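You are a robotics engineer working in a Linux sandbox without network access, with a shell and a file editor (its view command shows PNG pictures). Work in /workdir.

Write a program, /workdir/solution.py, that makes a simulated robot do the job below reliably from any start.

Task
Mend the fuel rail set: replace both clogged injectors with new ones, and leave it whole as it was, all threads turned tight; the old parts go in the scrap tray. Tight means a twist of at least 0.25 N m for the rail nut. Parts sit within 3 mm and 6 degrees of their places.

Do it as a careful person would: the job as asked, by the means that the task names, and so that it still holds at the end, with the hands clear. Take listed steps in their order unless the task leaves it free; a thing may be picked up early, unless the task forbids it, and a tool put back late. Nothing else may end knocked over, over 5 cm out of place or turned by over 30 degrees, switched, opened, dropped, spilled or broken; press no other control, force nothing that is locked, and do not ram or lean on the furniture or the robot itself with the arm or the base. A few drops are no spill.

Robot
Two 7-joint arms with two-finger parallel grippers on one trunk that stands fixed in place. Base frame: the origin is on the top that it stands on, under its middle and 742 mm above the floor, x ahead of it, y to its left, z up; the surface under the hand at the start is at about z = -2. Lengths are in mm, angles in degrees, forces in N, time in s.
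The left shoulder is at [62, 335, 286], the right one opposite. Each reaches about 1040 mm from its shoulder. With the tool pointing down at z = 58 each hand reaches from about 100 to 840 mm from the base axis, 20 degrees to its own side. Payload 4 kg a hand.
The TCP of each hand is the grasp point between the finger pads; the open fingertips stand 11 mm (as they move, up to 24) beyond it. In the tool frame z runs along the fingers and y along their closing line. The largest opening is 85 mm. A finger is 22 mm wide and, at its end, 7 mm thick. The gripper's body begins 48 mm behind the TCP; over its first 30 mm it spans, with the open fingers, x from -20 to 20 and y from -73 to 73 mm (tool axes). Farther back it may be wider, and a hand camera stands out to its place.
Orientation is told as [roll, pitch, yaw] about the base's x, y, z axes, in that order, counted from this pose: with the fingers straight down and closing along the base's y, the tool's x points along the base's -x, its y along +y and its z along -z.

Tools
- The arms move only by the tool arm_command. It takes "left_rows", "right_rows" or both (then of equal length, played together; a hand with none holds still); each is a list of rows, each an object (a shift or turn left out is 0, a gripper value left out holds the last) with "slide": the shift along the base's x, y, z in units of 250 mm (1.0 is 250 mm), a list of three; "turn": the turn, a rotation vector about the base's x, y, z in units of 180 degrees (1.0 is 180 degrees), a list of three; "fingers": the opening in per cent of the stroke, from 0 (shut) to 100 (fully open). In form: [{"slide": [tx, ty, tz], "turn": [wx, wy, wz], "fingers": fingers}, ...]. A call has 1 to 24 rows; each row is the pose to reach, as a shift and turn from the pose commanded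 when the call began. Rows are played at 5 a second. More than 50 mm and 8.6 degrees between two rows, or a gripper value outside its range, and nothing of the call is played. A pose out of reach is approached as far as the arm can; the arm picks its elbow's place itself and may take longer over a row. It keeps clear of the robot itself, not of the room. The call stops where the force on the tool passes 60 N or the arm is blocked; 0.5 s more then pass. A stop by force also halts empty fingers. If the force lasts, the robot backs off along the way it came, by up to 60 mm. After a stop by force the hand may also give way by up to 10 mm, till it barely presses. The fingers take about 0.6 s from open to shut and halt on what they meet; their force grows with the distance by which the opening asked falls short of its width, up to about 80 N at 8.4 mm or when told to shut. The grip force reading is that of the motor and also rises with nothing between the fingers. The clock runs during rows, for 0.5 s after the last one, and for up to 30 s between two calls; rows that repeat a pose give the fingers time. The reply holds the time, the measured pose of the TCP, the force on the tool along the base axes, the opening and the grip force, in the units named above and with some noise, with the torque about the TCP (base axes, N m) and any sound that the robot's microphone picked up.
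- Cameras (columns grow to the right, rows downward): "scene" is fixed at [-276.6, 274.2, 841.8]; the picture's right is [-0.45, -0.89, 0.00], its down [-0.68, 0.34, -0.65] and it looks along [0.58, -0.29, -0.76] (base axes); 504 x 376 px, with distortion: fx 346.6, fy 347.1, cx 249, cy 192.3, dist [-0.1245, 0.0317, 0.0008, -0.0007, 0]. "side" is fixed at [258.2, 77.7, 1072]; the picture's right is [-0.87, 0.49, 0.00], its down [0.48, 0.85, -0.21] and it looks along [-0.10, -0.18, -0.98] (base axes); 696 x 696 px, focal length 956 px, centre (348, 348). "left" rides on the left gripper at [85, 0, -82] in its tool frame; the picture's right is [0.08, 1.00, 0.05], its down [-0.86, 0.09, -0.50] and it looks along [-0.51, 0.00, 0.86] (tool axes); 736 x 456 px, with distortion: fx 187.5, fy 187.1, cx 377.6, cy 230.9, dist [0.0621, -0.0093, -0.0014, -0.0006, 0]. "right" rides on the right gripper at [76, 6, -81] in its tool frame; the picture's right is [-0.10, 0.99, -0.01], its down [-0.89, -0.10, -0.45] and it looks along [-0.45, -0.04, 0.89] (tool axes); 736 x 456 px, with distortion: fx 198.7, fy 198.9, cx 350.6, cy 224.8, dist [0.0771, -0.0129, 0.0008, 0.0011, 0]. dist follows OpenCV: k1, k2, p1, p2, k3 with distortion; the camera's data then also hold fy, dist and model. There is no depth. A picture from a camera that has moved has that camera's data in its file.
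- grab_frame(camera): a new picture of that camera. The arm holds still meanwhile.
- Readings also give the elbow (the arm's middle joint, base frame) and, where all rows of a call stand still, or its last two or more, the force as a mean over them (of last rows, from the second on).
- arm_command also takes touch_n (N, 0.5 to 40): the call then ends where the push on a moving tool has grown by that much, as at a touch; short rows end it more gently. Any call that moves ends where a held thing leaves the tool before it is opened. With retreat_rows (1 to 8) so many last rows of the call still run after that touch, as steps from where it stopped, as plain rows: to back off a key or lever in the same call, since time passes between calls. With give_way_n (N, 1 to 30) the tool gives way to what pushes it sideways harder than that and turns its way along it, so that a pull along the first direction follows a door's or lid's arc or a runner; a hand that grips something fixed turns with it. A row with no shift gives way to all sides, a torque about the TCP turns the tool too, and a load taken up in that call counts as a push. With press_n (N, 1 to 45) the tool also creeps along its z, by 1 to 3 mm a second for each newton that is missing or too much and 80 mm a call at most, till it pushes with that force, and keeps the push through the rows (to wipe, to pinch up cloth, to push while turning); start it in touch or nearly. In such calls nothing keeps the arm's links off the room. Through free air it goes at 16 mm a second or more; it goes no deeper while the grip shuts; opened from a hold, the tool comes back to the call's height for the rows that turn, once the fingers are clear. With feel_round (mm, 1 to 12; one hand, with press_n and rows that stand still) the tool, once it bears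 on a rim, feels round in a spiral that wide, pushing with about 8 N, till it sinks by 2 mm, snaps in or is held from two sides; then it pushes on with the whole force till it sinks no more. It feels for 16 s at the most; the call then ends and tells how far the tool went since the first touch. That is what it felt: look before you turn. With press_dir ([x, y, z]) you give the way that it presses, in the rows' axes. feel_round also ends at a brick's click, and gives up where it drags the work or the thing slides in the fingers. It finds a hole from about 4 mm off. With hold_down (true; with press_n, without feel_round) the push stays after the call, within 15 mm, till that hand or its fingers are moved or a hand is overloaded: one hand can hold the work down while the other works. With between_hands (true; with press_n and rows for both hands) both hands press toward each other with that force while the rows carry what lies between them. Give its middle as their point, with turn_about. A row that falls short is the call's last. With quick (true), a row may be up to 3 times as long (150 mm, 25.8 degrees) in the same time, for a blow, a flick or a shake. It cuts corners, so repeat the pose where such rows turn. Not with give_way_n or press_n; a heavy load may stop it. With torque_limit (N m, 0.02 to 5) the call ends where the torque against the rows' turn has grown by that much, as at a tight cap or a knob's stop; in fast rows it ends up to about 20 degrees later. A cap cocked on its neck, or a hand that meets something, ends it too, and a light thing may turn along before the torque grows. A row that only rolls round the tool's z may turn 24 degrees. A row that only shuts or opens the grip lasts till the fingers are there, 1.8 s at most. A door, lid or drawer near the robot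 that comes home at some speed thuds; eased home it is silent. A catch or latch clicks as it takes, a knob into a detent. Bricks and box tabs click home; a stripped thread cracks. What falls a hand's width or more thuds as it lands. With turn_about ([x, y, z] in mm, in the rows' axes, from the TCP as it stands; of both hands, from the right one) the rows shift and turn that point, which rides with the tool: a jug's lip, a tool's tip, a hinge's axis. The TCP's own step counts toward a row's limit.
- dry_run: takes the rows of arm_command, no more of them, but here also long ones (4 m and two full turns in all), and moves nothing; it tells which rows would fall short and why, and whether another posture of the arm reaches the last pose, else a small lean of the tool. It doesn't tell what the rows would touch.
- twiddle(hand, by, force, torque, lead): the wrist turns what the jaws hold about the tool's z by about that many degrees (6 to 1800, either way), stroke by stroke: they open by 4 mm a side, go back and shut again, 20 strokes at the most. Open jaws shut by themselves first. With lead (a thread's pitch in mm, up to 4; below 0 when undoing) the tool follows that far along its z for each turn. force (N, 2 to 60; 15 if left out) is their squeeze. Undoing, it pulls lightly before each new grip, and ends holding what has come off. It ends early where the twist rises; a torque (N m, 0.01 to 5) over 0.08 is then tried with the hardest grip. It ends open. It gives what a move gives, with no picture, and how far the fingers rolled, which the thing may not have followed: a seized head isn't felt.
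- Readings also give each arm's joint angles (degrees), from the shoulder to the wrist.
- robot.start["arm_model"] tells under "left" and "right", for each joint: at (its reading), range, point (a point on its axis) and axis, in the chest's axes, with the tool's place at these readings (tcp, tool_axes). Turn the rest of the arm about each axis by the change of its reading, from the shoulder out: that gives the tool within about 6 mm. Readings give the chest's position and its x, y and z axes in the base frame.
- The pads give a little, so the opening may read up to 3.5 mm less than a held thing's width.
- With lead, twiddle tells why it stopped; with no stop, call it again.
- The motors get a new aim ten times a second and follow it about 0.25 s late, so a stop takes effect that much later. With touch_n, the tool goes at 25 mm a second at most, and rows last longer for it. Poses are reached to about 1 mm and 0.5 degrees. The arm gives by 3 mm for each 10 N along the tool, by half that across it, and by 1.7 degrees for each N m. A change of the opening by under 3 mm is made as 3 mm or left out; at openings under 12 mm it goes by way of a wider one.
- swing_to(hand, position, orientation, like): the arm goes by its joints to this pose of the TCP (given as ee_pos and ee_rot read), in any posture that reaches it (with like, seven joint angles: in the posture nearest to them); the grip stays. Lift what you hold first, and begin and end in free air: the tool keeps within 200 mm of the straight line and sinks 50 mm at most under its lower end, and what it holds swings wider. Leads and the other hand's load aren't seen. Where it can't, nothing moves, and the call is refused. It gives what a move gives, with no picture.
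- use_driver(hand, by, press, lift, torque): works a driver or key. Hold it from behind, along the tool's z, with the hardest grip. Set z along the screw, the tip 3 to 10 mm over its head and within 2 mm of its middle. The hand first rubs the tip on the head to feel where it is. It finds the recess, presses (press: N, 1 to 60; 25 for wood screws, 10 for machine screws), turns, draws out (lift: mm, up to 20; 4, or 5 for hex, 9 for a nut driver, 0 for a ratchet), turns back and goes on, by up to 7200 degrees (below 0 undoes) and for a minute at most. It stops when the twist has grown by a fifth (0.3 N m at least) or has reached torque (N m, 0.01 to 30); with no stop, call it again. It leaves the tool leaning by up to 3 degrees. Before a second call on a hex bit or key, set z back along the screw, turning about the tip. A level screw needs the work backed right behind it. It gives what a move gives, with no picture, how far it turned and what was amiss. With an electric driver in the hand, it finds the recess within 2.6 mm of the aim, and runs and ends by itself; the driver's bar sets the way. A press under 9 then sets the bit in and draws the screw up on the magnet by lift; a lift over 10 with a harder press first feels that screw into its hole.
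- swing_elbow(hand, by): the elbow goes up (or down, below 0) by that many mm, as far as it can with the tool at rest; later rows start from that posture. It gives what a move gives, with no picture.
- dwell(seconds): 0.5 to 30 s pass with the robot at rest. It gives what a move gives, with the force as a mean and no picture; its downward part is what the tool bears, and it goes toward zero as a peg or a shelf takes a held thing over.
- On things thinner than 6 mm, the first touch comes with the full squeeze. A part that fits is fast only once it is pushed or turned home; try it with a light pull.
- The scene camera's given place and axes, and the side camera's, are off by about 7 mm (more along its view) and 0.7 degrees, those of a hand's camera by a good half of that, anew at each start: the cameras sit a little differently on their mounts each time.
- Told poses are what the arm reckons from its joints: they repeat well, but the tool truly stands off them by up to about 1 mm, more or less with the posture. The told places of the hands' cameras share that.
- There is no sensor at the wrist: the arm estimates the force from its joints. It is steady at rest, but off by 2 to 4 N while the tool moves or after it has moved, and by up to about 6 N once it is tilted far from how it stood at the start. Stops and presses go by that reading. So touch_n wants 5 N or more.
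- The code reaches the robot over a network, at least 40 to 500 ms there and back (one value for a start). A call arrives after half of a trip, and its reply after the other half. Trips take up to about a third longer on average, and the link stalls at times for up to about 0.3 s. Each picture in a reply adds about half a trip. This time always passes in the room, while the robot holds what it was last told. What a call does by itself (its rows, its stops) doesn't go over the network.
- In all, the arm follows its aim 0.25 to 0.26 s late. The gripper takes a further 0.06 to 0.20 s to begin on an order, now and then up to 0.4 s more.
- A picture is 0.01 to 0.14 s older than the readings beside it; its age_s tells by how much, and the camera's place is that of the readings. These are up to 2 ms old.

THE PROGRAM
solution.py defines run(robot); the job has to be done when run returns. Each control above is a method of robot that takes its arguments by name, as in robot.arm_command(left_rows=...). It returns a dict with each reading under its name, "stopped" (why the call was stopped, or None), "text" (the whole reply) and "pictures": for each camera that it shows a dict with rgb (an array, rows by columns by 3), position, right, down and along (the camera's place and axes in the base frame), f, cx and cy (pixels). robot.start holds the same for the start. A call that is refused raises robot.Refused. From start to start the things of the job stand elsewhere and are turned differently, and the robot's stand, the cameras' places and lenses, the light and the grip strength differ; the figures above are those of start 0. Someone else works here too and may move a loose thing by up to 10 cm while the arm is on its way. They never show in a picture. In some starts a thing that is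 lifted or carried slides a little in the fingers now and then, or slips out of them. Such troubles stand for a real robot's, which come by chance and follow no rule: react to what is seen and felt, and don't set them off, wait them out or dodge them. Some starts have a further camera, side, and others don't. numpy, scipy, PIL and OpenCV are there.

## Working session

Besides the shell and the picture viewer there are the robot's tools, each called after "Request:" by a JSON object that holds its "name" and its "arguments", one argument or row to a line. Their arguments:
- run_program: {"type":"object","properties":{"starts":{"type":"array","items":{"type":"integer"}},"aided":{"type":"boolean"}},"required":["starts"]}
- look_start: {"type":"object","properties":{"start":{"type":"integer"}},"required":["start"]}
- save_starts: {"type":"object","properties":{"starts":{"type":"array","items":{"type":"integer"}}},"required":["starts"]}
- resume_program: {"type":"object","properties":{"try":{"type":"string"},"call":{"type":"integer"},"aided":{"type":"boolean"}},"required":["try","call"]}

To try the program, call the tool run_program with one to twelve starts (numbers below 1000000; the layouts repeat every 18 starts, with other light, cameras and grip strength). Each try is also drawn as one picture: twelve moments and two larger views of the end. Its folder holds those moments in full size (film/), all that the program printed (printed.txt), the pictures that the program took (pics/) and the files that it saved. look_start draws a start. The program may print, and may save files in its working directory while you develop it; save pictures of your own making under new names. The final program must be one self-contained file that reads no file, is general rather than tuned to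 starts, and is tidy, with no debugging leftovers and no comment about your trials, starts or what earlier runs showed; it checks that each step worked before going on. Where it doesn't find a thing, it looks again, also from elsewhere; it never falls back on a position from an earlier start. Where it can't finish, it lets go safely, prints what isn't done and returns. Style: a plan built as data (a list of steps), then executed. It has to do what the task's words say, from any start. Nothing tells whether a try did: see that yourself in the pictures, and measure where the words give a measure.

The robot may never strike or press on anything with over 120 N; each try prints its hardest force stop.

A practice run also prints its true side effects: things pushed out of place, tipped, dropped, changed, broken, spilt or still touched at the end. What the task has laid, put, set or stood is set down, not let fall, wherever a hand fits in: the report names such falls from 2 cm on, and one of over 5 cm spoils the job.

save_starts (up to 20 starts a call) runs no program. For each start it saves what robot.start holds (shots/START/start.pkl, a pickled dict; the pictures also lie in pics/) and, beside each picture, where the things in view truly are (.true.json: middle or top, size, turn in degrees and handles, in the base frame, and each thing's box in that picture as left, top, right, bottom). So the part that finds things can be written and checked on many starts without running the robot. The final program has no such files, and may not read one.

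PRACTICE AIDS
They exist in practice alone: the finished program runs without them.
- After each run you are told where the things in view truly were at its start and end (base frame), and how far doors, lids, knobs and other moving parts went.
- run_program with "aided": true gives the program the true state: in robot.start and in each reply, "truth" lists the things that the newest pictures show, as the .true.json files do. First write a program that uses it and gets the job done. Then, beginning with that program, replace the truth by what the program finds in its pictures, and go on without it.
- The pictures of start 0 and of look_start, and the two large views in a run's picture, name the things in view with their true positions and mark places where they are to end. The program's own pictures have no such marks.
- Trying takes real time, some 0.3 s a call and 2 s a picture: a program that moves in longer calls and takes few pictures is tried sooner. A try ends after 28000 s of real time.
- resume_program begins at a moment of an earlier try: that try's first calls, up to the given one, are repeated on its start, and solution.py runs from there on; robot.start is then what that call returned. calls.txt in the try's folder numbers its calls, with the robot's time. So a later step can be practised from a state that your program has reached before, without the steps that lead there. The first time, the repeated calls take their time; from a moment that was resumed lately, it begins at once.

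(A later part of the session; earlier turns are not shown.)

```bash
sed -n 1936,2298p /workdir/solution.py
```

```text
# ---------------------------------------------------------------- the steps

PITCH, STROKE, SHORT_STROKE = 1.25, 260, 19
STROKES = [(STROKE, 0)] + [(span, way * (STROKE - span) / 2) for span in (170, 130, 90) for way in (-1, 0, 1)]
TIGHT, TWIST_ERROR, AMPLE_TWIST, TWIST_LIMIT = 0.25, 0.02, 0.4, 0.6
PUSH_LIMIT = 50.0
FAR_TRAY = 14.0


def ring_offsets(*radii):
    return [(0, 0, 0)] + [turn(Z * way) @ (radius, 0, 0) for radius in radii for way in (0, 180, 60, 240, 120, 300)]


def find_everything(worker):
    views = worker.survey(SURVEY)
    try:
        worker.bench = Bench(views)
    except Trouble:
        worker.bench = Bench(worker.survey(WIDER_SURVEY))


def choose_stroke(worker, nut):
    """The hand that can best turn a nut on its stud, the heading in the middle of its stroke, and the stroke's span."""
    options = []
    for hand, (span, middle) in itertools.product(worker.hands, STROKES):
        middle += heading(nut.pose.at - hand.shoulder)
        poses = [nut.top_grasp(middle + angle, upright(nut.pose.at + rise * Z)).tool
                 for rise in (0, 38) for angle in np.linspace(-span, span, 14) / 2]
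        cost = (STROKE - span) / 40 + hand.reach_to(nut.pose.at) / 300
        options.append((cost, hand, poses, nut.top_width + PLAY, middle, span))
    hand, _, _, middle, span = worker.choose(options, [nut, worker.bench.rail], ample=6)
    return hand, middle, span


def look_at_nut(worker, hand, nut, middle, stroke):
    """Finds a nut on its stud from three sides, ends above it where the stroke begins, and returns the views."""
    worker.go(hand, from_above(nut.pose.at + 55 * Z, middle), OPEN)
    views = [hand.look()]
    for angle in (stroke / 2, -stroke):
        hand.roll(angle)
        hand.move(hand.aim)
        views.append(hand.look())
    pose, match = nut.find(views, nut.middle(), 0, worker.bench.table)
    if match < GOOD_MATCH - 0.1 or pose.axes[2, 2] < 0.7:
        worker.locate(nut)
        nut.mounted = nut.home is None or norm(nut.pose.at - nut.home.at) < 15
        raise Trouble("the nut is not seen on its stud")
    nut.pose = pose
    return views


def grip_nut(worker, hand, nut, higher=0.0):
    grasp = nut.top_grasp(heading(hand.aim.axes[:, 0]), nut.pose.moved(higher * Z))
    hand.set_gap(grasp.width + PLAY)
    worker.close_on(hand, nut, grasp)


def regrip_nut(hand, angle):
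    """Lets go of a nut, rolls the hand and grips it again."""
    width = hand.gap
    hand.set_gap(width + PLAY)
    hand.roll(angle)
    hand.set_gap(0)
    if abs(hand.gap - width) > 3.5:
        raise Trouble("the nut is no longer between the fingers")


def unscrew(worker, number):
    bench, nut = worker.bench, worker.bench.nuts[number]
    hand, middle, span = choose_stroke(worker, nut)
    views = look_at_nut(worker, hand, nut, middle, span)
    bench.fit_to_ear(views, number)
    grip_nut(worker, hand, nut)
    grip = nut.top_grasp(0, upright(ORIGIN)).tool.inverse()
    for _ in range(0, 12 * 360, span):
        before = hand.pose @ grip
        if hand.roll(span, span / 360 * PITCH):
            raise Trouble("the nut does not turn")
        nut.pose = hand.pose @ grip
        if nut.pose.at[2] > bench.studs[number][2] + 4 and not hand.is_held_down():
            break
        regrip_nut(hand, -span)
    else:
        raise Trouble("the nut does not come off")
    hand.feel(-8 * Z)
    nut.pose = hand.pose @ grip
    nut.home = nut.pose.moved((before.at - nut.pose.at) * (0.5, 0.5, 0))
    worker.lift(hand, nut, Grasp(hand.pose, hand.gap), 25)


def put_aside(worker, thing):
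    worker.park(worker.fetch(thing), [thing.taker])


def take_off_nut(worker, number):
    nut = worker.bench.nuts[number]
    if nut.mounted:
        unscrew(worker, number)
    put_aside(worker, nut)


def reach_for(worker, thing, cost_of):
    """Brings a hand above a thing on the set, and returns it with its grasp. An arm pulls best close in."""
    costs = {hand: cost_of(hand) + max(0, hand.reach_to(thing.pose.at) - 430) / 12 for hand in worker.hands}
    options = [(costs[hand] + grasp.cost, hand, [grasp.tool], grasp.width + PLAY, grasp)
               for hand in worker.hands for grasp in thing.grasps(worker.bench.table)]
    hand, _, gap, grasp = worker.choose(options, [thing])
    worker.go(hand, grasp.tool.backed(45), gap)
    return hand, grasp


def take_off_rail(worker):
    bench, rail = worker.bench, worker.bench.rail
    if rail.mounted:
        bench.fit_to_studs()
        hand, grasp = reach_for(worker, rail, lambda hand: hand.reach_to(bench.tray.at) / 1000)
        worker.close_on(hand, rail, grasp)
        worker.lift(hand, rail, grasp)
    put_aside(worker, rail)


def choose_tray_place(worker, hand, injector, grip):
    """A tool pose that lays an injector in the tray, and its cost; the flatter, the better."""
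    tray, gap, options = worker.bench.tray, (hand.gap if hand.held else injector.top_width) + PLAY, []
    for tilt, way, roll in itertools.product((62, 52, 40, 27, 15), range(0, 360, 30), range(0, 360, 45)):
        ahead, across = (turn(Z * way) @ tray.axes).T[:2]
        tool = from_above(ORIGIN, heading(ahead) + roll).turned(across * -tilt)
        middle, lowest = injector.middle(tool @ grip), np.vstack(injector.parts(tool @ grip))[:, 2].min()
        cost = (middle[2] - lowest) / 6 + tilt / 100 + 0.5 * abs(tool.axes[2, 1])
        for aside in (-24, 24, 0):
            placed = tool.moved(tray.at + aside * across - middle * (1, 1, 0) + (5 - lowest) * Z)
            poses = [placed, placed.moved(40 * Z), placed.backed(35)]
            options.append((cost + (aside == 0), hand, poses, gap, cost))
    _, (tool, *_), _, cost = worker.choose(options, least=4, ample=12)
    return tool, cost + strain(hand.side, tool)


def tray_cost(worker, hand, injector, grip):
    try:
        cost = choose_tray_place(worker, hand, injector, grip)[1]
    except NoRoom:
        return FAR_TRAY
    worker.tried.pop()
    return min(cost, FAR_TRAY)


def pull_injector(worker, injector):
    grip = injector.top_grasp(0, upright(ORIGIN)).tool.inverse()
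    costs = {hand: tray_cost(worker, hand, injector, grip) + FAR_TRAY * (hand is injector.taker)
             for hand in worker.hands}
    hand, grasp = reach_for(worker, injector, costs.get)
    if Injector(injector.pose, injector.scale).overlap([hand.look()]) > 0.3:
        raise Trouble("the injector that was taken for clogged looks good")
    worker.close_on(hand, injector, grasp)
    worker.lift(hand, injector, grasp)


def look_at_tray(worker, hand):
    """Finds the tray anew, and returns the view that shows it."""
    bench = worker.bench
    for distances in ((150, 190), FAR_LOOKS[1:]):
        views = worker.look_at(bench.tray.at, distances, [hand], count=1)
        found = find_tray(views, bench.table)
        if found and TRAY_SIDES[0] < 2 * found[1] < TRAY_SIDES[1]:
            bench.tray, bench.tray_half = found
            return views
    raise Trouble("the scrap tray is not in view")


def scrap_injector(worker, number):
    bench = worker.bench
    injector = bench.seated[bench.clogged_seats[number]]
    if injector.mounted:
        pull_injector(worker, injector)
    try:
        hand = (worker.holder_of(injector)
                or worker.pick_up(injector, lambda hand, *_: hand.reach_to(bench.tray.at) / 200))
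    except NoRoom:
        if bench.is_in_tray(injector):
            print("A clogged injector has fallen into the tray, where no hand fits round it.")
            return
        raise
    if tray_cost(worker, hand, injector, hand.grip) >= FAR_TRAY:
        worker.park(hand, worker.hands)
        hand = worker.pick_up(injector, lambda other, *_: FAR_TRAY * (other is hand))
    look_at_tray(worker, hand)
    tool = choose_tray_place(worker, hand, injector, hand.grip)[0]
    worker.go(hand, tool.moved(60 * Z))
    hand.move(tool.moved(20 * Z))
    if hand.feel(-22 * Z) and not hand.is_at(tool, 12):
        raise Trouble("the injector did not come down in the tray")
    worker.let_go(hand)
    others = [part for other in bench.seated if other is not injector for part in other.parts()]
    views = [view.without(others) for view in look_at_tray(worker, hand)]
    pose, match = injector.find(views, injector.middle(), 50, bench.table)
    if match > FAINT_MATCH:
        injector.pose = pose
    if not bench.is_in_tray(injector):
        injector.lost = True
        raise Trouble("the injector does not lie in the tray")


def snap_in(worker, hand):
    """Presses the held injector home in its seat and lets go of it."""
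    hand.snapped = False
    worker.lower_home(hand, 19, 6, ring_offsets(2.2, 4.2), 15)
    hand.press(PUSH_LIMIT)
    if not hand.snapped:
        raise Trouble("the injector does not snap into its seat")
    injector = hand.leave()
    injector.pose, injector.mounted = injector.home, True
    worker.let_go(hand)


def look_at_seat(worker, injector):
    """Finds a seated injector's pose from straight above, where its connector stands out."""
    middle, options = injector.middle(), []
    for hand, facing, height in itertools.product(worker.hands, range(0, 360, 20), (120, 150, 190)):
        tool = from_above(ORIGIN, facing)
        tool = tool.moved(middle + height * Z - tool(hand.mount.at))
        shift, vector = hand.aim.way_to(tool)
        options.append((height / 60 + norm(shift) / 300 + norm(vector) / 300, hand, [tool], OPEN))
    hand, (tool,), _ = worker.choose(options, least=10, ample=25)
    worker.go(hand, tool, OPEN)
    views = [hand.look()]
    turned = [injector.home.turned(Z * yaw) for yaw in range(0, 360, 10)]
    pose = max(turned, key=lambda pose: injector.overlap(views, pose))
    x = align(views, lambda x: injector.outlines(pose.nudged((x[0], x[1], 0, 0, 0, x[2])))[:1], (3, 3, 15))[0]
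    if injector.overlap(views, pose.nudged((x[0], x[1], 0, 0, 0, x[2]))) < 0.5:
        raise Trouble("the new injector is not seen in its seat")
    injector.pose = pose.turned(Z * x[2])


def fit_new_injector(worker, number):
    """Puts a new injector in, and again as long as its connector does not point like the others."""
    bench = worker.bench
    injector = bench.spares[number]
    injector.home = bench.seated[bench.clogged_seats[number]].home
    for slack in (3.0, 3.5, 4.0, 5.0):
        if not injector.mounted:
            snap_in(worker, worker.fetch(injector))
        look_at_seat(worker, injector)
        if abs(injector.pose.way_to(injector.home)[1][2]) < slack:
            return
        hand, grasp = reach_for(worker, injector, lambda hand: norm(hand.aim.at - injector.pose.at) / 300)
        worker.close_on(hand, injector, grasp)
        worker.lift(hand, injector, grasp, 18)
    raise Trouble("the injector's connector does not point the right way")


def put_back_rail(worker):
    rail = worker.bench.rail
    if not rail.mounted:
        hand = worker.fetch(rail)
        worker.lower_home(hand, 22, 6, ring_offsets(1.6) + [(0, 0, 0.6), (0, 0, -0.6)] + ring_offsets(3.2), 15)
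        hand.snapped = False
        hand.press(20)
        if not hand.is_at(hand.tool_for_load(rail.home), 4.5):
            raise Trouble("the rail is not down on its posts")
        rail.mounted = True
        worker.let_go(hand)


def start_nut(worker, nut):
    """Sets a nut on its stud and turns it until the thread holds it."""
    hand = worker.fetch(nut)
    worker.lower_home(hand, 10, 2, ring_offsets(1.6, 3.0))
    nut.mounted = True
    hand.leave()
    hand.roll(-120, -PITCH / 3, torque_limit=TWIST_LIMIT)
    worker.let_go(hand)


def turn_down(worker, hand, nut, span, height):
    """Turns a nut down from this height, to the twist limit or past the turns it needs."""
    grip_nut(worker, hand, nut, 3)
    grip, lowest = hand.pose.inverse() @ nut.pose, hand.aim.at[2] - max(height, 0)
    for _ in range(0, int(max(height + 0.5, 2) / PITCH * 360), span):
        if hand.roll(-span, max(-span / 360 * PITCH, lowest - hand.aim.at[2]), torque_limit=TWIST_LIMIT):
            break
        regrip_nut(hand, span)
    nut.pose = hand.pose @ grip
    worker.let_go(hand)


def tighten(worker, hand, nut, span):
    """Tightens a nut in short strokes until the twist is ample or the wrist is at its end; returns the greatest."""
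    grip_nut(worker, hand, nut, 3)
    twist = 0.0
    for angle in [2, 4, 8] + [SHORT_STROKE] * (span // SHORT_STROKE - 1):
        twist = max(twist, hand.twist_met(-angle))
        if twist >= AMPLE_TWIST:
            break
    worker.let_go(hand)
    return twist


def screw_on_nut(worker, number):
    """Turns a nut down in rounds, until a round with the hardest grip no longer sinks it, and measures its twist."""
    nut, seat, last = worker.bench.nuts[number], worker.bench.studs[number][2], np.inf
    if not nut.mounted:
        start_nut(worker, nut)
    hand, middle, span = choose_stroke(worker, nut)
    look_at_nut(worker, hand, nut, middle, -span)
    while nut.pose.at[2] < last - 0.9:
        last = nut.pose.at[2]
        turn_down(worker, hand, nut, span, last - seat)
        look_at_nut(worker, hand, nut, middle, -span)
    if nut.pose.at[2] > seat + 3.5:
        unscrew(worker, number)
        raise Trouble("the nut does not go down on the rail")
    nut.twist = tighten(worker, hand, nut, span)
    print(f"A rail nut has taken a twist of {nut.twist:.2f} N m.")


def clear_hands(worker):
    """Sets down whatever is still held and brings both hands to rest."""
    for hand in sorted(worker.hands, key=lambda hand: bool(hand.held)):
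        if hand.held:
            worker.park(hand, [hand])
        worker.send_to_rest(hand)


PLAN = [("find the set, the tray and the new injectors", find_everything),
        ("take off the first rail nut", take_off_nut, 0),
        ("take off the second rail nut", take_off_nut, 1),
        ("take off the rail", take_off_rail),
        ("scrap the first clogged injector", scrap_injector, 0),
        ("scrap the second clogged injector", scrap_injector, 1),
        ("fit the first new injector", fit_new_injector, 0),
        ("fit the second new injector", fit_new_injector, 1),
        ("put the rail back", put_back_rail),
        ("screw the first rail nut on tight", screw_on_nut, 0),
        ("screw the second rail nut on tight", screw_on_nut, 1),
        ("bring the hands clear", clear_hands)]
ATTEMPTS = 8


def carry_out(worker, title, step, *arguments):
    """Tries a step until it has worked, and tells whether it has. Each step takes up from the state that it finds."""
    worker.tried.clear()
    for _ in range(ATTEMPTS):
        try:
            step(worker, *arguments)
            return True
        except worker.troubles as trouble:
            print(f"Trouble in the step '{title}': {trouble}.")
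            with contextlib.suppress(*worker.troubles):
                worker.draw_back()
    return False


def run(robot):
    worker = Worker(robot)
    for number, step in enumerate(PLAN):
        if not carry_out(worker, *step):
            carry_out(worker, *PLAN[-1])
            print("Not done: " + "; ".join(title for title, *_ in PLAN[number:-1] or [step]) + ".")
            return
    if min(nut.twist for nut in worker.bench.nuts) < TIGHT + TWIST_ERROR:
        print("Not done: the pads slip on a rail nut before it is surely tight.")
    else:
        print("The fuel rail set is mended.")
```

```bash
cd /workdir && cp solution.py solution_041.py.bak && cp -r dev/src dev/src_041 && md5sum solution.py
```

```text
8b2de6f7d6635d9e97c8f65658e32f00  solution.py
```

Request:
{"name": "run_program", "arguments": {
  "starts": [136,137,138,140,141,142,143,144,145,146,147,148]
}}

```text
start 136: the program ran to its end; ended at 1332 s after 694 calls; force stops 0; side effects: none; picture: runs/041_start136/film.png
truly, at the start (base frame, mm): fuel rail middle [273.0, -94.0, 113.0], turned -101.0 degrees; port injector middle [287.0, 6.0, 71.0], turned -101.0 degrees; port injector middle [274.0, -60.0, 71.0], turned -101.0 degrees; port injector middle [140.0, -6.0, 8.0], turned -70.0 degrees; port injector middle [421.0, 134.0, 8.0], turned -179.0 degrees; rail nut middle [300.0, 50.0, 129.0], turned -101.0 degrees; rail nut middle [245.0, -238.0, 129.0], turned -101.0 degrees; clogged injector middle [262.0, -126.0, 71.0], turned -101.0 degrees; clogged injector middle [249.0, -191.0, 71.0], turned -101.0 degrees; scrap tray inside top [194.0, -382.0, 4.0], turned 83.0 degrees; leaflet middle [577.0, -71.0, 142.0], turned -100.0 degrees; scrap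 tray middle [194.0, -382.0, 18.0], turned -97.0 degrees
truly, at the end (base frame, mm): fuel rail middle [273.0, -94.0, 113.0], turned -101.0 degrees; port injector middle [287.0, 6.0, 71.0], turned -101.0 degrees; port injector middle [274.0, -60.0, 71.0], turned -101.0 degrees; port injector middle [262.0, -126.0, 71.0], turned -101.0 degrees; port injector middle [249.0, -191.0, 71.0], turned -100.0 degrees; rail nut middle [300.0, 50.0, 129.0], turned -69.0 degrees; rail nut middle [245.0, -238.0, 129.0], turned -107.0 degrees; clogged injector middle [156.0, -393.0, 13.0], turned 19.0 degrees; clogged injector middle [206.0, -375.0, 13.0], turned 52.0 degrees; scrap tray inside top [194.0, -382.0, 4.0], turned 83.0 degrees; scrap tray middle [194.0, -382.0, 18.0], turned -97.0 degrees
Trouble in the step 'fit the first new injector': the injector slipped out of the right hand.
A rail nut has taken a twist of 0.45 N m.
A rail nut has taken a twist of 0.58 N m.
The fuel rail set is mended.

start 137: the program ran to its end; ended at 1393 s after 706 calls; force stops 0; side effects: none; picture: runs/041_start137/film.png
truly, at the start (base frame, mm): fuel rail middle [282.0, -42.0, 121.0], turned -89.0 degrees; port injector middle [124.0, 215.0, 3.0], turned -111.0 degrees; port injector middle [277.0, -4.0, 73.0], turned -89.0 degrees; port injector middle [277.0, -81.0, 73.0], turned -89.0 degrees; port injector middle [414.0, 120.0, 3.0], turned -126.0 degrees; rail nut middle [280.0, 125.0, 139.0], turned -89.0 degrees; rail nut middle [284.0, -210.0, 139.0], turned 84.0 degrees; clogged injector middle [276.0, 72.0, 73.0], turned -89.0 degrees; clogged injector middle [278.0, -157.0, 73.0], turned -89.0 degrees; scrap tray inside top [154.0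, -76.0, -4.0], turned -180.0 degrees; leaflet middle [573.0, -48.0, 114.0], turned -87.0 degrees
truly, at the end (base frame, mm): fuel rail middle [282.0, -43.0, 121.0], turned -89.0 degrees; port injector middle [276.0, 72.0, 73.0], turned -90.0 degrees; port injector middle [277.0, -4.0, 73.0], turned -89.0 degrees; port injector middle [277.0, -81.0, 73.0], turned -89.0 degrees; port injector middle [278.0, -157.0, 73.0], turned -91.0 degrees; rail nut middle [280.0, 125.0, 138.0], turned 29.0 degrees; rail nut middle [284.0, -210.0, 138.0], turned -39.0 degrees; clogged injector middle [114.0, -104.0, 5.0], turned 11.0 degrees; clogged injector middle [195.0, -86.0, 5.0], turned 171.0 degrees; scrap tray inside top [154.0, -78.0, -4.0], turned -179.0 degrees
Trouble in the step 'take off the rail': the rail slipped out of the right hand.
A rail nut has taken a twist of 0.40 N m.
A rail nut has taken a twist of 0.44 N m.
The fuel rail set is mended.

start 138: the program ran to its end; ended at 1542 s after 677 calls; force stops 0; side effects: none; picture: runs/041_start138/film.png
truly, at the start (base frame, mm): fuel rail middle [284.0, 51.0, 110.0], turned -97.0 degrees; port injector middle [293.0, 153.0, 68.0], turned -97.0 degrees; port injector middle [223.0, 384.0, 4.0], turned 65.0 degrees; port injector middle [275.0, 18.0, 68.0], turned -97.0 degrees; port injector middle [157.0, 94.0, 5.0], turned 33.0 degrees; rail nut middle [303.0, 199.0, 126.0], turned -97.0 degrees; rail nut middle [265.0, -97.0, 126.0], turned -97.0 degrees; clogged injector middle [284.0, 86.0, 68.0], turned -97.0 degrees; clogged injector middle [266.0, -49.0, 68.0], turned -97.0 degrees; scrap tray inside top [238.0, -247.0, -1.0], turned 96.0 degrees; leaflet middle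 [580.0, 136.0, 133.0], turned -91.0 degrees; scrap tray middle [238.0, -247.0, 13.0], turned -84.0 degrees
truly, at the end (base frame, mm): fuel rail middle [284.0, 51.0, 110.0], turned -97.0 degrees; port injector middle [293.0, 153.0, 68.0], turned -97.0 degrees; port injector middle [284.0, 86.0, 68.0], turned -100.0 degrees; port injector middle [275.0, 18.0, 68.0], turned -97.0 degrees; port injector middle [266.0, -49.0, 68.0], turned -97.0 degrees; rail nut middle [303.0, 199.0, 126.0], turned -98.0 degrees; rail nut middle [265.0, -97.0, 126.0], turned -83.0 degrees; clogged injector middle [253.0, -279.0, 8.0], turned 129.0 degrees; clogged injector middle [225.0, -245.0, 8.0], turned 38.0 degrees; scrap tray inside top [238.0, -247.0, -1.0], turned 96.0 degrees
A rail nut has taken a twist of 0.47 N m.
A rail nut has taken a twist of 0.40 N m.
The fuel rail set is mended.

start 140: the program ran to its end; ended at 1811 s after 755 calls; force stops 0; side effects: none; picture: runs/041_start140/film.png
truly, at the start (base frame, mm): fuel rail middle [251.0, -80.0, 121.0], turned -55.0 degrees; port injector middle [91.0, 239.0, 4.0], turned -153.0 degrees; port injector middle [57.0, 172.0, 4.0], turned 88.0 degrees; port injector middle [269.0, -113.0, 74.0], turned -55.0 degrees; port injector middle [311.0, -174.0, 74.0], turned -55.0 degrees; rail nut middle [158.0, 54.0, 139.0], turned 108.0 degrees; rail nut middle [345.0, -214.0, 138.0], turned -55.0 degrees; clogged injector middle [226.0, -52.0, 74.0], turned -55.0 degrees; clogged injector middle [183.0, 9.0, 74.0], turned -55.0 degrees; scrap tray inside top [372.0, -332.0, -2.0], turned -72.0 degrees; leaflet middle [402.0, 160.0, 127.0], turned -55.0 degrees; scrap tray middle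 [372.0, -332.0, 11.0], turned 108.0 degrees
truly, at the end (base frame, mm): fuel rail middle [252.0, -80.0, 121.0], turned -55.0 degrees; port injector middle [183.0, 9.0, 74.0], turned -56.0 degrees; port injector middle [226.0, -52.0, 74.0], turned -56.0 degrees; port injector middle [269.0, -113.0, 74.0], turned -55.0 degrees; port injector middle [311.0, -174.0, 74.0], turned -55.0 degrees; rail nut middle [158.0, 54.0, 138.0], turned -95.0 degrees; rail nut middle [345.0, -214.0, 138.0], turned 116.0 degrees; clogged injector middle [382.0, -334.0, 8.0], turned -3.0 degrees; clogged injector middle [353.0, -324.0, 8.0], turned 154.0 degrees; scrap tray inside top [372.0, -332.0, -2.0], turned -72.0 degrees; scrap tray middle [372.0, -332.0, 11.0], turned 108.0 degrees
A rail nut has taken a twist of 0.44 N m.
Trouble in the step 'screw the second rail nut on tight': the nut slipped out of the right hand.
A rail nut has taken a twist of 0.52 N m.
The fuel rail set is mended.

start 141: the program ran to its end; ended at 1567 s after 673 calls; force stops 0; side effects: none; picture: runs/041_start141/film.png
truly, at the start (base frame, mm): fuel rail middle [297.0, -50.0, 124.0], turned -81.0 degrees; port injector middle [275.0, 60.0, 77.0], turned -81.0 degrees; port injector middle [129.0, 86.0, 6.0], turned -5.0 degrees; port injector middle [298.0, -88.0, 77.0], turned -81.0 degrees; port injector middle [241.0, 322.0, 6.0], turned 156.0 degrees; rail nut middle [272.0, 112.0, 141.0], turned 61.0 degrees; rail nut middle [323.0, -212.0, 141.0], turned -81.0 degrees; clogged injector middle [286.0, -14.0, 77.0], turned -81.0 degrees; clogged injector middle [310.0, -162.0, 77.0], turned -81.0 degrees; scrap tray inside top [340.0, -352.0, 0.0],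 turned 92.0 degrees; leaflet middle [586.0, -44.0, 139.0], turned -90.0 degrees; scrap tray middle [340.0, -352.0, 14.0], turned -88.0 degrees; leaflet middle [893.0, 44.0, 139.0], turned 99.0 degrees
truly, at the end (base frame, mm): fuel rail middle [297.0, -50.0, 124.0], turned -81.0 degrees; port injector middle [275.0, 60.0, 77.0], turned -81.0 degrees; port injector middle [286.0, -14.0, 77.0], turned -82.0 degrees; port injector middle [298.0, -88.0, 77.0], turned -81.0 degrees; port injector middle [310.0, -162.0, 77.0], turned -81.0 degrees; rail nut middle [272.0, 112.0, 141.0], turned -29.0 degrees; rail nut middle [323.0, -212.0, 141.0], turned -129.0 degrees; clogged injector middle [333.0, -340.0, 10.0], turned 59.0 degrees; clogged injector middle [364.0, -379.0, 10.0], turned 121.0 degrees; scrap tray inside top [340.0, -352.0, 0.0], turned 92.0 degrees; scrap tray middle [340.0, -352.0, 14.0], turned -88.0 degrees
A rail nut has taken a twist of 0.78 N m.
A rail nut has taken a twist of 0.70 N m.
The fuel rail set is mended.

start 142: the program ran to its end; ended at 1267 s after 628 calls; force stops 0; side effects: none; picture: runs/041_start142/film.png
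truly, at the start (base frame, mm): fuel rail middle [267.0, 88.0, 126.0], turned -99.0 degrees; port injector middle [138.0, 117.0, 8.0], turned 102.0 degrees; port injector middle [267.0, 126.0, 78.0], turned -99.0 degrees; port injector middle [242.0, 346.0, 9.0], turned -172.0 degrees; port injector middle [243.0, -25.0, 78.0], turned -99.0 degrees; rail nut middle [293.0, 253.0, 144.0], turned -99.0 degrees; rail nut middle [240.0, -78.0, 144.0], turned -99.0 degrees; clogged injector middle [279.0, 202.0, 78.0], turned -99.0 degrees; clogged injector middle [255.0, 51.0, 78.0], turned -99.0 degrees; scrap tray inside top [214.0, -214.0, 1.0], turned 77.0 degrees; leaflet middle [557.0, -7.0, 129.0], turned -95.0 degrees; scrap tray middle [214.0, -214.0, 15.0], turned -103.0 degrees
truly, at the end (base frame, mm): fuel rail middle [267.0, 88.0, 126.0], turned -99.0 degrees; port injector middle [279.0, 202.0, 78.0], turned -100.0 degrees; port injector middle [267.0, 126.0, 78.0], turned -99.0 degrees; port injector middle [255.0, 51.0, 78.0], turned -100.0 degrees; port injector middle [243.0, -25.0, 78.0], turned -99.0 degrees; rail nut middle [293.0, 253.0, 144.0], turned -119.0 degrees; rail nut middle [240.0, -78.0, 144.0], turned 43.0 degrees; clogged injector middle [184.0, -163.0, 10.0], turned 120.0 degrees; clogged injector middle [198.0, -255.0, 10.0], turned 70.0 degrees; scrap tray inside top [214.0, -213.0, 1.0], turned 77.0 degrees
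Trouble in the step 'fit the first new injector': the injector is no longer where it was.
A rail nut has taken a twist of 0.49 N m.
A rail nut has taken a twist of 0.87 N m.
The fuel rail set is mended.

start 143: the program ran to its end; ended at 1820 s after 829 calls; force stops 0; side effects: none; picture: runs/041_start143/film.png
truly, at the start (base frame, mm): fuel rail middle [206.0, -71.0, 111.0], turned -84.0 degrees; port injector middle [191.0, 30.0, 68.0], turned -84.0 degrees; port injector middle [108.0, -26.0, 4.0], turned 56.0 degrees; port injector middle [205.0, -105.0, 68.0], turned -84.0 degrees; port injector middle [294.0, 142.0, 5.0], turned -9.0 degrees; rail nut middle [190.0, 78.0, 128.0], turned 142.0 degrees; rail nut middle [222.0, -220.0, 129.0], turned -65.0 degrees; clogged injector middle [198.0, -38.0, 68.0], turned -84.0 degrees; clogged injector middle [212.0, -173.0, 68.0], turned -84.0 degrees; scrap tray inside top [243.0, -355.0, -1.0], turned 116.0 degrees; leaflet middle [505.0, 84.0, 130.0], turned -84.0 degrees; leaflet middle [761.0, -8.0, 130.0], turned 88.0 degrees; scrap tray middle [243.0, -355.0, 13.0], turned -64.0 degrees
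truly, at the end (base frame, mm): fuel rail middle [206.0, -71.0, 111.0], turned -84.0 degrees; port injector middle [191.0, 30.0, 68.0], turned -84.0 degrees; port injector middle [198.0, -38.0, 68.0], turned -84.0 degrees; port injector middle [205.0, -105.0, 68.0], turned -84.0 degrees; port injector middle [212.0, -173.0, 68.0], turned -84.0 degrees; rail nut middle [190.0, 78.0, 126.0], turned 86.0 degrees; rail nut middle [222.0, -220.0, 126.0], turned 21.0 degrees; clogged injector middle [279.0, -392.0, 8.0], turned 142.0 degrees; clogged injector middle [235.0, -350.0, 8.0], turned 80.0 degrees; scrap tray inside top [244.0, -357.0, -1.0], turned 116.0 degrees; scrap tray middle [244.0, -357.0, 13.0], turned -64.0 degrees
Trouble in the step 'take off the rail': the rail slipped out of the right hand.
Trouble in the step 'scrap the second clogged injector': the injector slipped out of the right hand.
A rail nut has taken a twist of 0.37 N m.
A rail nut has taken a twist of 0.36 N m.
The fuel rail set is mended.

start 144: the program ran to its end; ended at 1389 s after 651 calls; force stops 0; side effects: none; picture: runs/041_start144/film.png
truly, at the start (base frame, mm): fuel rail middle [235.0, -24.0, 115.0], turned -80.0 degrees; port injector middle [214.0, 76.0, 72.0], turned -80.0 degrees; port injector middle [225.0, 9.0, 72.0], turned -80.0 degrees; port injector middle [272.0, 143.0, 11.0], turned -47.0 degrees; port injector middle [33.0, 200.0, 7.0], turned -104.0 degrees; rail nut middle [210.0, 124.0, 133.0], turned -71.0 degrees; rail nut middle [261.0, -173.0, 132.0], turned -149.0 degrees; clogged injector middle [236.0, -59.0, 72.0], turned -80.0 degrees; clogged injector middle [248.0, -127.0, 72.0], turned -80.0 degrees; scrap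 tray inside top [292.0, -315.0, 2.0], turned 113.0 degrees; leaflet middle [484.0, 116.0, 128.0], turned -84.0 degrees; scrap tray middle [292.0, -315.0, 16.0], turned -67.0 degrees
truly, at the end (base frame, mm): fuel rail middle [235.0, -24.0, 115.0], turned -80.0 degrees; port injector middle [214.0, 76.0, 72.0], turned -80.0 degrees; port injector middle [225.0, 9.0, 72.0], turned -80.0 degrees; port injector middle [272.0, 143.0, 11.0], turned -47.0 degrees; port injector middle [33.0, 200.0, 7.0], turned -104.0 degrees; rail nut middle [420.0, 451.0, 5.0], turned 58.0 degrees; rail nut middle [315.0, -148.0, 10.0], turned -172.0 degrees; clogged injector middle [236.0, -59.0, 72.0], turned -80.0 degrees; clogged injector middle [248.0, -127.0, 72.0], turned -80.0 degrees; scrap tray inside top [292.0, -315.0, 2.0], turned 113.0 degrees; scrap tray middle [292.0, -315.0, 16.0], turned -67.0 degrees
Trouble in the step 'take off the second rail nut': the nut slipped out of the right hand.
Trouble in the step 'take off the second rail nut': the nut is nowhere to be seen.
Trouble in the step 'take off the second rail nut': the nut is nowhere to be seen.
Trouble in the step 'take off the second rail nut': the nut is no longer where it was.
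Trouble in the step 'take off the second rail nut': there is no pose with room enough.
Trouble in the step 'take off the second rail nut': the fingers met something on their way to the nut.
Trouble in the step 'take off the second rail nut': there is no pose with room enough.
Trouble in the step 'take off the second rail nut': the nut is no longer where it was.
Not done: take off the second rail nut; take off the rail; scrap the first clogged injector; scrap the second clogged injector; fit the first new injector; fit the second new injector; put the rail back; screw the first rail nut on tight; screw the second rail nut on tight.

start 145: the program ran to its end; ended at 1527 s after 810 calls; force stops 0; side effects: none; picture: runs/041_start145/film.png
truly, at the start (base frame, mm): fuel rail middle [214.0, 83.0, 107.0], turned -84.0 degrees; port injector middle [151.0, 167.0, -1.0], turned 64.0 degrees; port injector middle [206.0, 117.0, 63.0], turned -84.0 degrees; port injector middle [294.0, 254.0, 1.0], turned -81.0 degrees; port injector middle [221.0, -19.0, 63.0], turned -84.0 degrees; rail nut middle [197.0, 232.0, 125.0], turned -16.0 degrees; rail nut middle [231.0, -66.0, 123.0], turned 34.0 degrees; clogged injector middle [198.0, 185.0, 63.0], turned -84.0 degrees; clogged injector middle [213.0, 49.0, 63.0], turned -84.0 degrees; scrap tray inside top [255.0, -200.0, -6.0], turned 111.0 degrees; leaflet middle [501.0, 135.0, 121.0], turned -74.0 degrees; scrap tray middle [255.0, -200.0, 8.0], turned -69.0 degrees
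truly, at the end (base frame, mm): fuel rail middle [214.0, 83.0, 107.0], turned -84.0 degrees; port injector middle [198.0, 185.0, 63.0], turned -83.0 degrees; port injector middle [206.0, 117.0, 63.0], turned -84.0 degrees; port injector middle [213.0, 49.0, 63.0], turned -83.0 degrees; port injector middle [221.0, -19.0, 63.0], turned -84.0 degrees; rail nut middle [197.0, 232.0, 122.0], turned 107.0 degrees; rail nut middle [231.0, -66.0, 122.0], turned 161.0 degrees; clogged injector middle [268.0, -222.0, 3.0], turned 97.0 degrees; clogged injector middle [252.0, -183.0, 3.0], turned 77.0 degrees; scrap tray inside top [254.0, -199.0, -6.0], turned 111.0 degrees
Trouble in the step 'scrap the first clogged injector': the injector slipped out of the left hand.
A rail nut has taken a twist of 0.55 N m.
A rail nut has taken a twist of 0.43 N m.
The fuel rail set is mended.

start 146: the program ran to its end; ended at 1430 s after 662 calls; force stops 0; side effects: none; picture: runs/041_start146/film.png
truly, at the start (base frame, mm): fuel rail middle [277.0, 90.0, 110.0], turned -103.0 degrees; port injector middle [295.0, 189.0, 68.0], turned -103.0 degrees; port injector middle [280.0, 124.0, 68.0], turned -103.0 degrees; port injector middle [426.0, 419.0, 5.0], turned 83.0 degrees; port injector middle [341.0, 392.0, 6.0], turned 38.0 degrees; rail nut middle [310.0, 233.0, 127.0], turned 19.0 degrees; rail nut middle [243.0, -54.0, 126.0], turned -103.0 degrees; clogged injector middle [265.0, 58.0, 68.0], turned -103.0 degrees; clogged injector middle [249.0, -7.0, 68.0], turned -103.0 degrees; scrap tray inside top [219.0, -198.0, 0.0], turned 94.0 degrees; leaflet middle [539.0, 126.0, 137.0], turned -98.0 degrees; scrap tray middle [219.0,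 -198.0, 13.0], turned -86.0 degrees
truly, at the end (base frame, mm): fuel rail middle [276.0, 90.0, 110.0], turned -103.0 degrees; port injector middle [295.0, 189.0, 68.0], turned -103.0 degrees; port injector middle [280.0, 124.0, 68.0], turned -103.0 degrees; port injector middle [264.0, 58.0, 68.0], turned -102.0 degrees; port injector middle [249.0, -7.0, 68.0], turned -103.0 degrees; rail nut middle [310.0, 233.0, 126.0], turned -128.0 degrees; rail nut middle [243.0, -54.0, 126.0], turned -19.0 degrees; clogged injector middle [188.0, -194.0, 9.0], turned 150.0 degrees; clogged injector middle [239.0, -225.0, 9.0], turned 131.0 degrees; scrap tray inside top [219.0, -198.0, 0.0], turned 94.0 degrees
Trouble in the step 'put the rail back': the rail slipped out of the left hand.
A rail nut has taken a twist of 0.55 N m.
A rail nut has taken a twist of 0.41 N m.
The fuel rail set is mended.

start 147: the program ran to its end; ended at 1233 s after 631 calls; force stops 0; side effects: none; picture: runs/041_start147/film.png
truly, at the start (base frame, mm): fuel rail middle [279.0, 81.0, 125.0], turned -81.0 degrees; port injector middle [198.0, 426.0, 4.0], turned 126.0 degrees; port injector middle [267.0, 118.0, 77.0], turned -81.0 degrees; port injector middle [184.0, 56.0, 6.0], turned -36.0 degrees; port injector middle [293.0, -34.0, 77.0], turned -81.0 degrees; rail nut middle [251.0, 247.0, 143.0], turned -81.0 degrees; rail nut middle [307.0, -86.0, 143.0], turned -81.0 degrees; clogged injector middle [280.0, 42.0, 77.0], turned -81.0 degrees; clogged injector middle [255.0, 194.0, 77.0], turned -81.0 degrees; scrap tray inside top [326.0, -189.0, -1.0], turned 98.0 degrees; leaflet middle [515.0, 225.0, 129.0], turned -82.0 degrees; scrap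 tray middle [326.0, -189.0, 14.0], turned -82.0 degrees
truly, at the end (base frame, mm): fuel rail middle [279.0, 81.0, 125.0], turned -80.0 degrees; port injector middle [280.0, 42.0, 77.0], turned -81.0 degrees; port injector middle [267.0, 118.0, 77.0], turned -81.0 degrees; port injector middle [255.0, 194.0, 77.0], turned -80.0 degrees; port injector middle [293.0, -34.0, 77.0], turned -81.0 degrees; rail nut middle [251.0, 247.0, 143.0], turned 24.0 degrees; rail nut middle [307.0, -86.0, 143.0], turned 27.0 degrees; clogged injector middle [346.0, -216.0, 9.0], turned 131.0 degrees; clogged injector middle [294.0, -188.0, 9.0], turned 171.0 degrees; scrap tray inside top [326.0, -189.0, -1.0], turned 98.0 degrees
A rail nut has taken a twist of 0.40 N m.
A rail nut has taken a twist of 0.53 N m.
The fuel rail set is mended.

start 148: the program ran to its end; ended at 1469 s after 756 calls; force stops 0; side effects: none; picture: runs/041_start148/film.png
truly, at the start (base frame, mm): fuel rail middle [218.0, 64.0, 112.0], turned -80.0 degrees; port injector middle [84.0, 145.0, 7.0], turned 2.0 degrees; port injector middle [208.0, 97.0, 70.0], turned -80.0 degrees; port injector middle [219.0, 31.0, 70.0], turned -80.0 degrees; port injector middle [111.0, 225.0, 7.0], turned -26.0 degrees; rail nut middle [193.0, 209.0, 128.0], turned -80.0 degrees; rail nut middle [242.0, -80.0, 129.0], turned 126.0 degrees; clogged injector middle [196.0, 162.0, 70.0], turned -80.0 degrees; clogged injector middle [230.0, -35.0, 70.0], turned -80.0 degrees; scrap tray inside top [272.0, -199.0, 3.0], turned 87.0 degrees; leaflet middle [493.0, 42.0, 125.0], turned -74.0 degrees; scrap tray middle [272.0, -199.0, 17.0], turned -93.0 degrees
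truly, at the end (base frame, mm): fuel rail middle [217.0, 65.0, 112.0], turned -81.0 degrees; port injector middle [196.0, 162.0, 70.0], turned -80.0 degrees; port injector middle [208.0, 97.0, 70.0], turned -80.0 degrees; port injector middle [219.0, 31.0, 70.0], turned -80.0 degrees; port injector middle [230.0, -35.0, 70.0], turned -81.0 degrees; rail nut middle [193.0, 209.0, 128.0], turned 112.0 degrees; rail nut middle [242.0, -80.0, 128.0], turned -70.0 degrees; clogged injector middle [290.0, -253.0, 11.0], turned 105.0 degrees; clogged injector middle [280.0, -220.0, 11.0], turned -75.0 degrees; scrap tray inside top [273.0, -200.0, 3.0], turned 86.0 degrees
A rail nut has taken a twist of 0.49 N m.
A rail nut has taken a twist of 0.57 N m.
The fuel rail set is mended.
```

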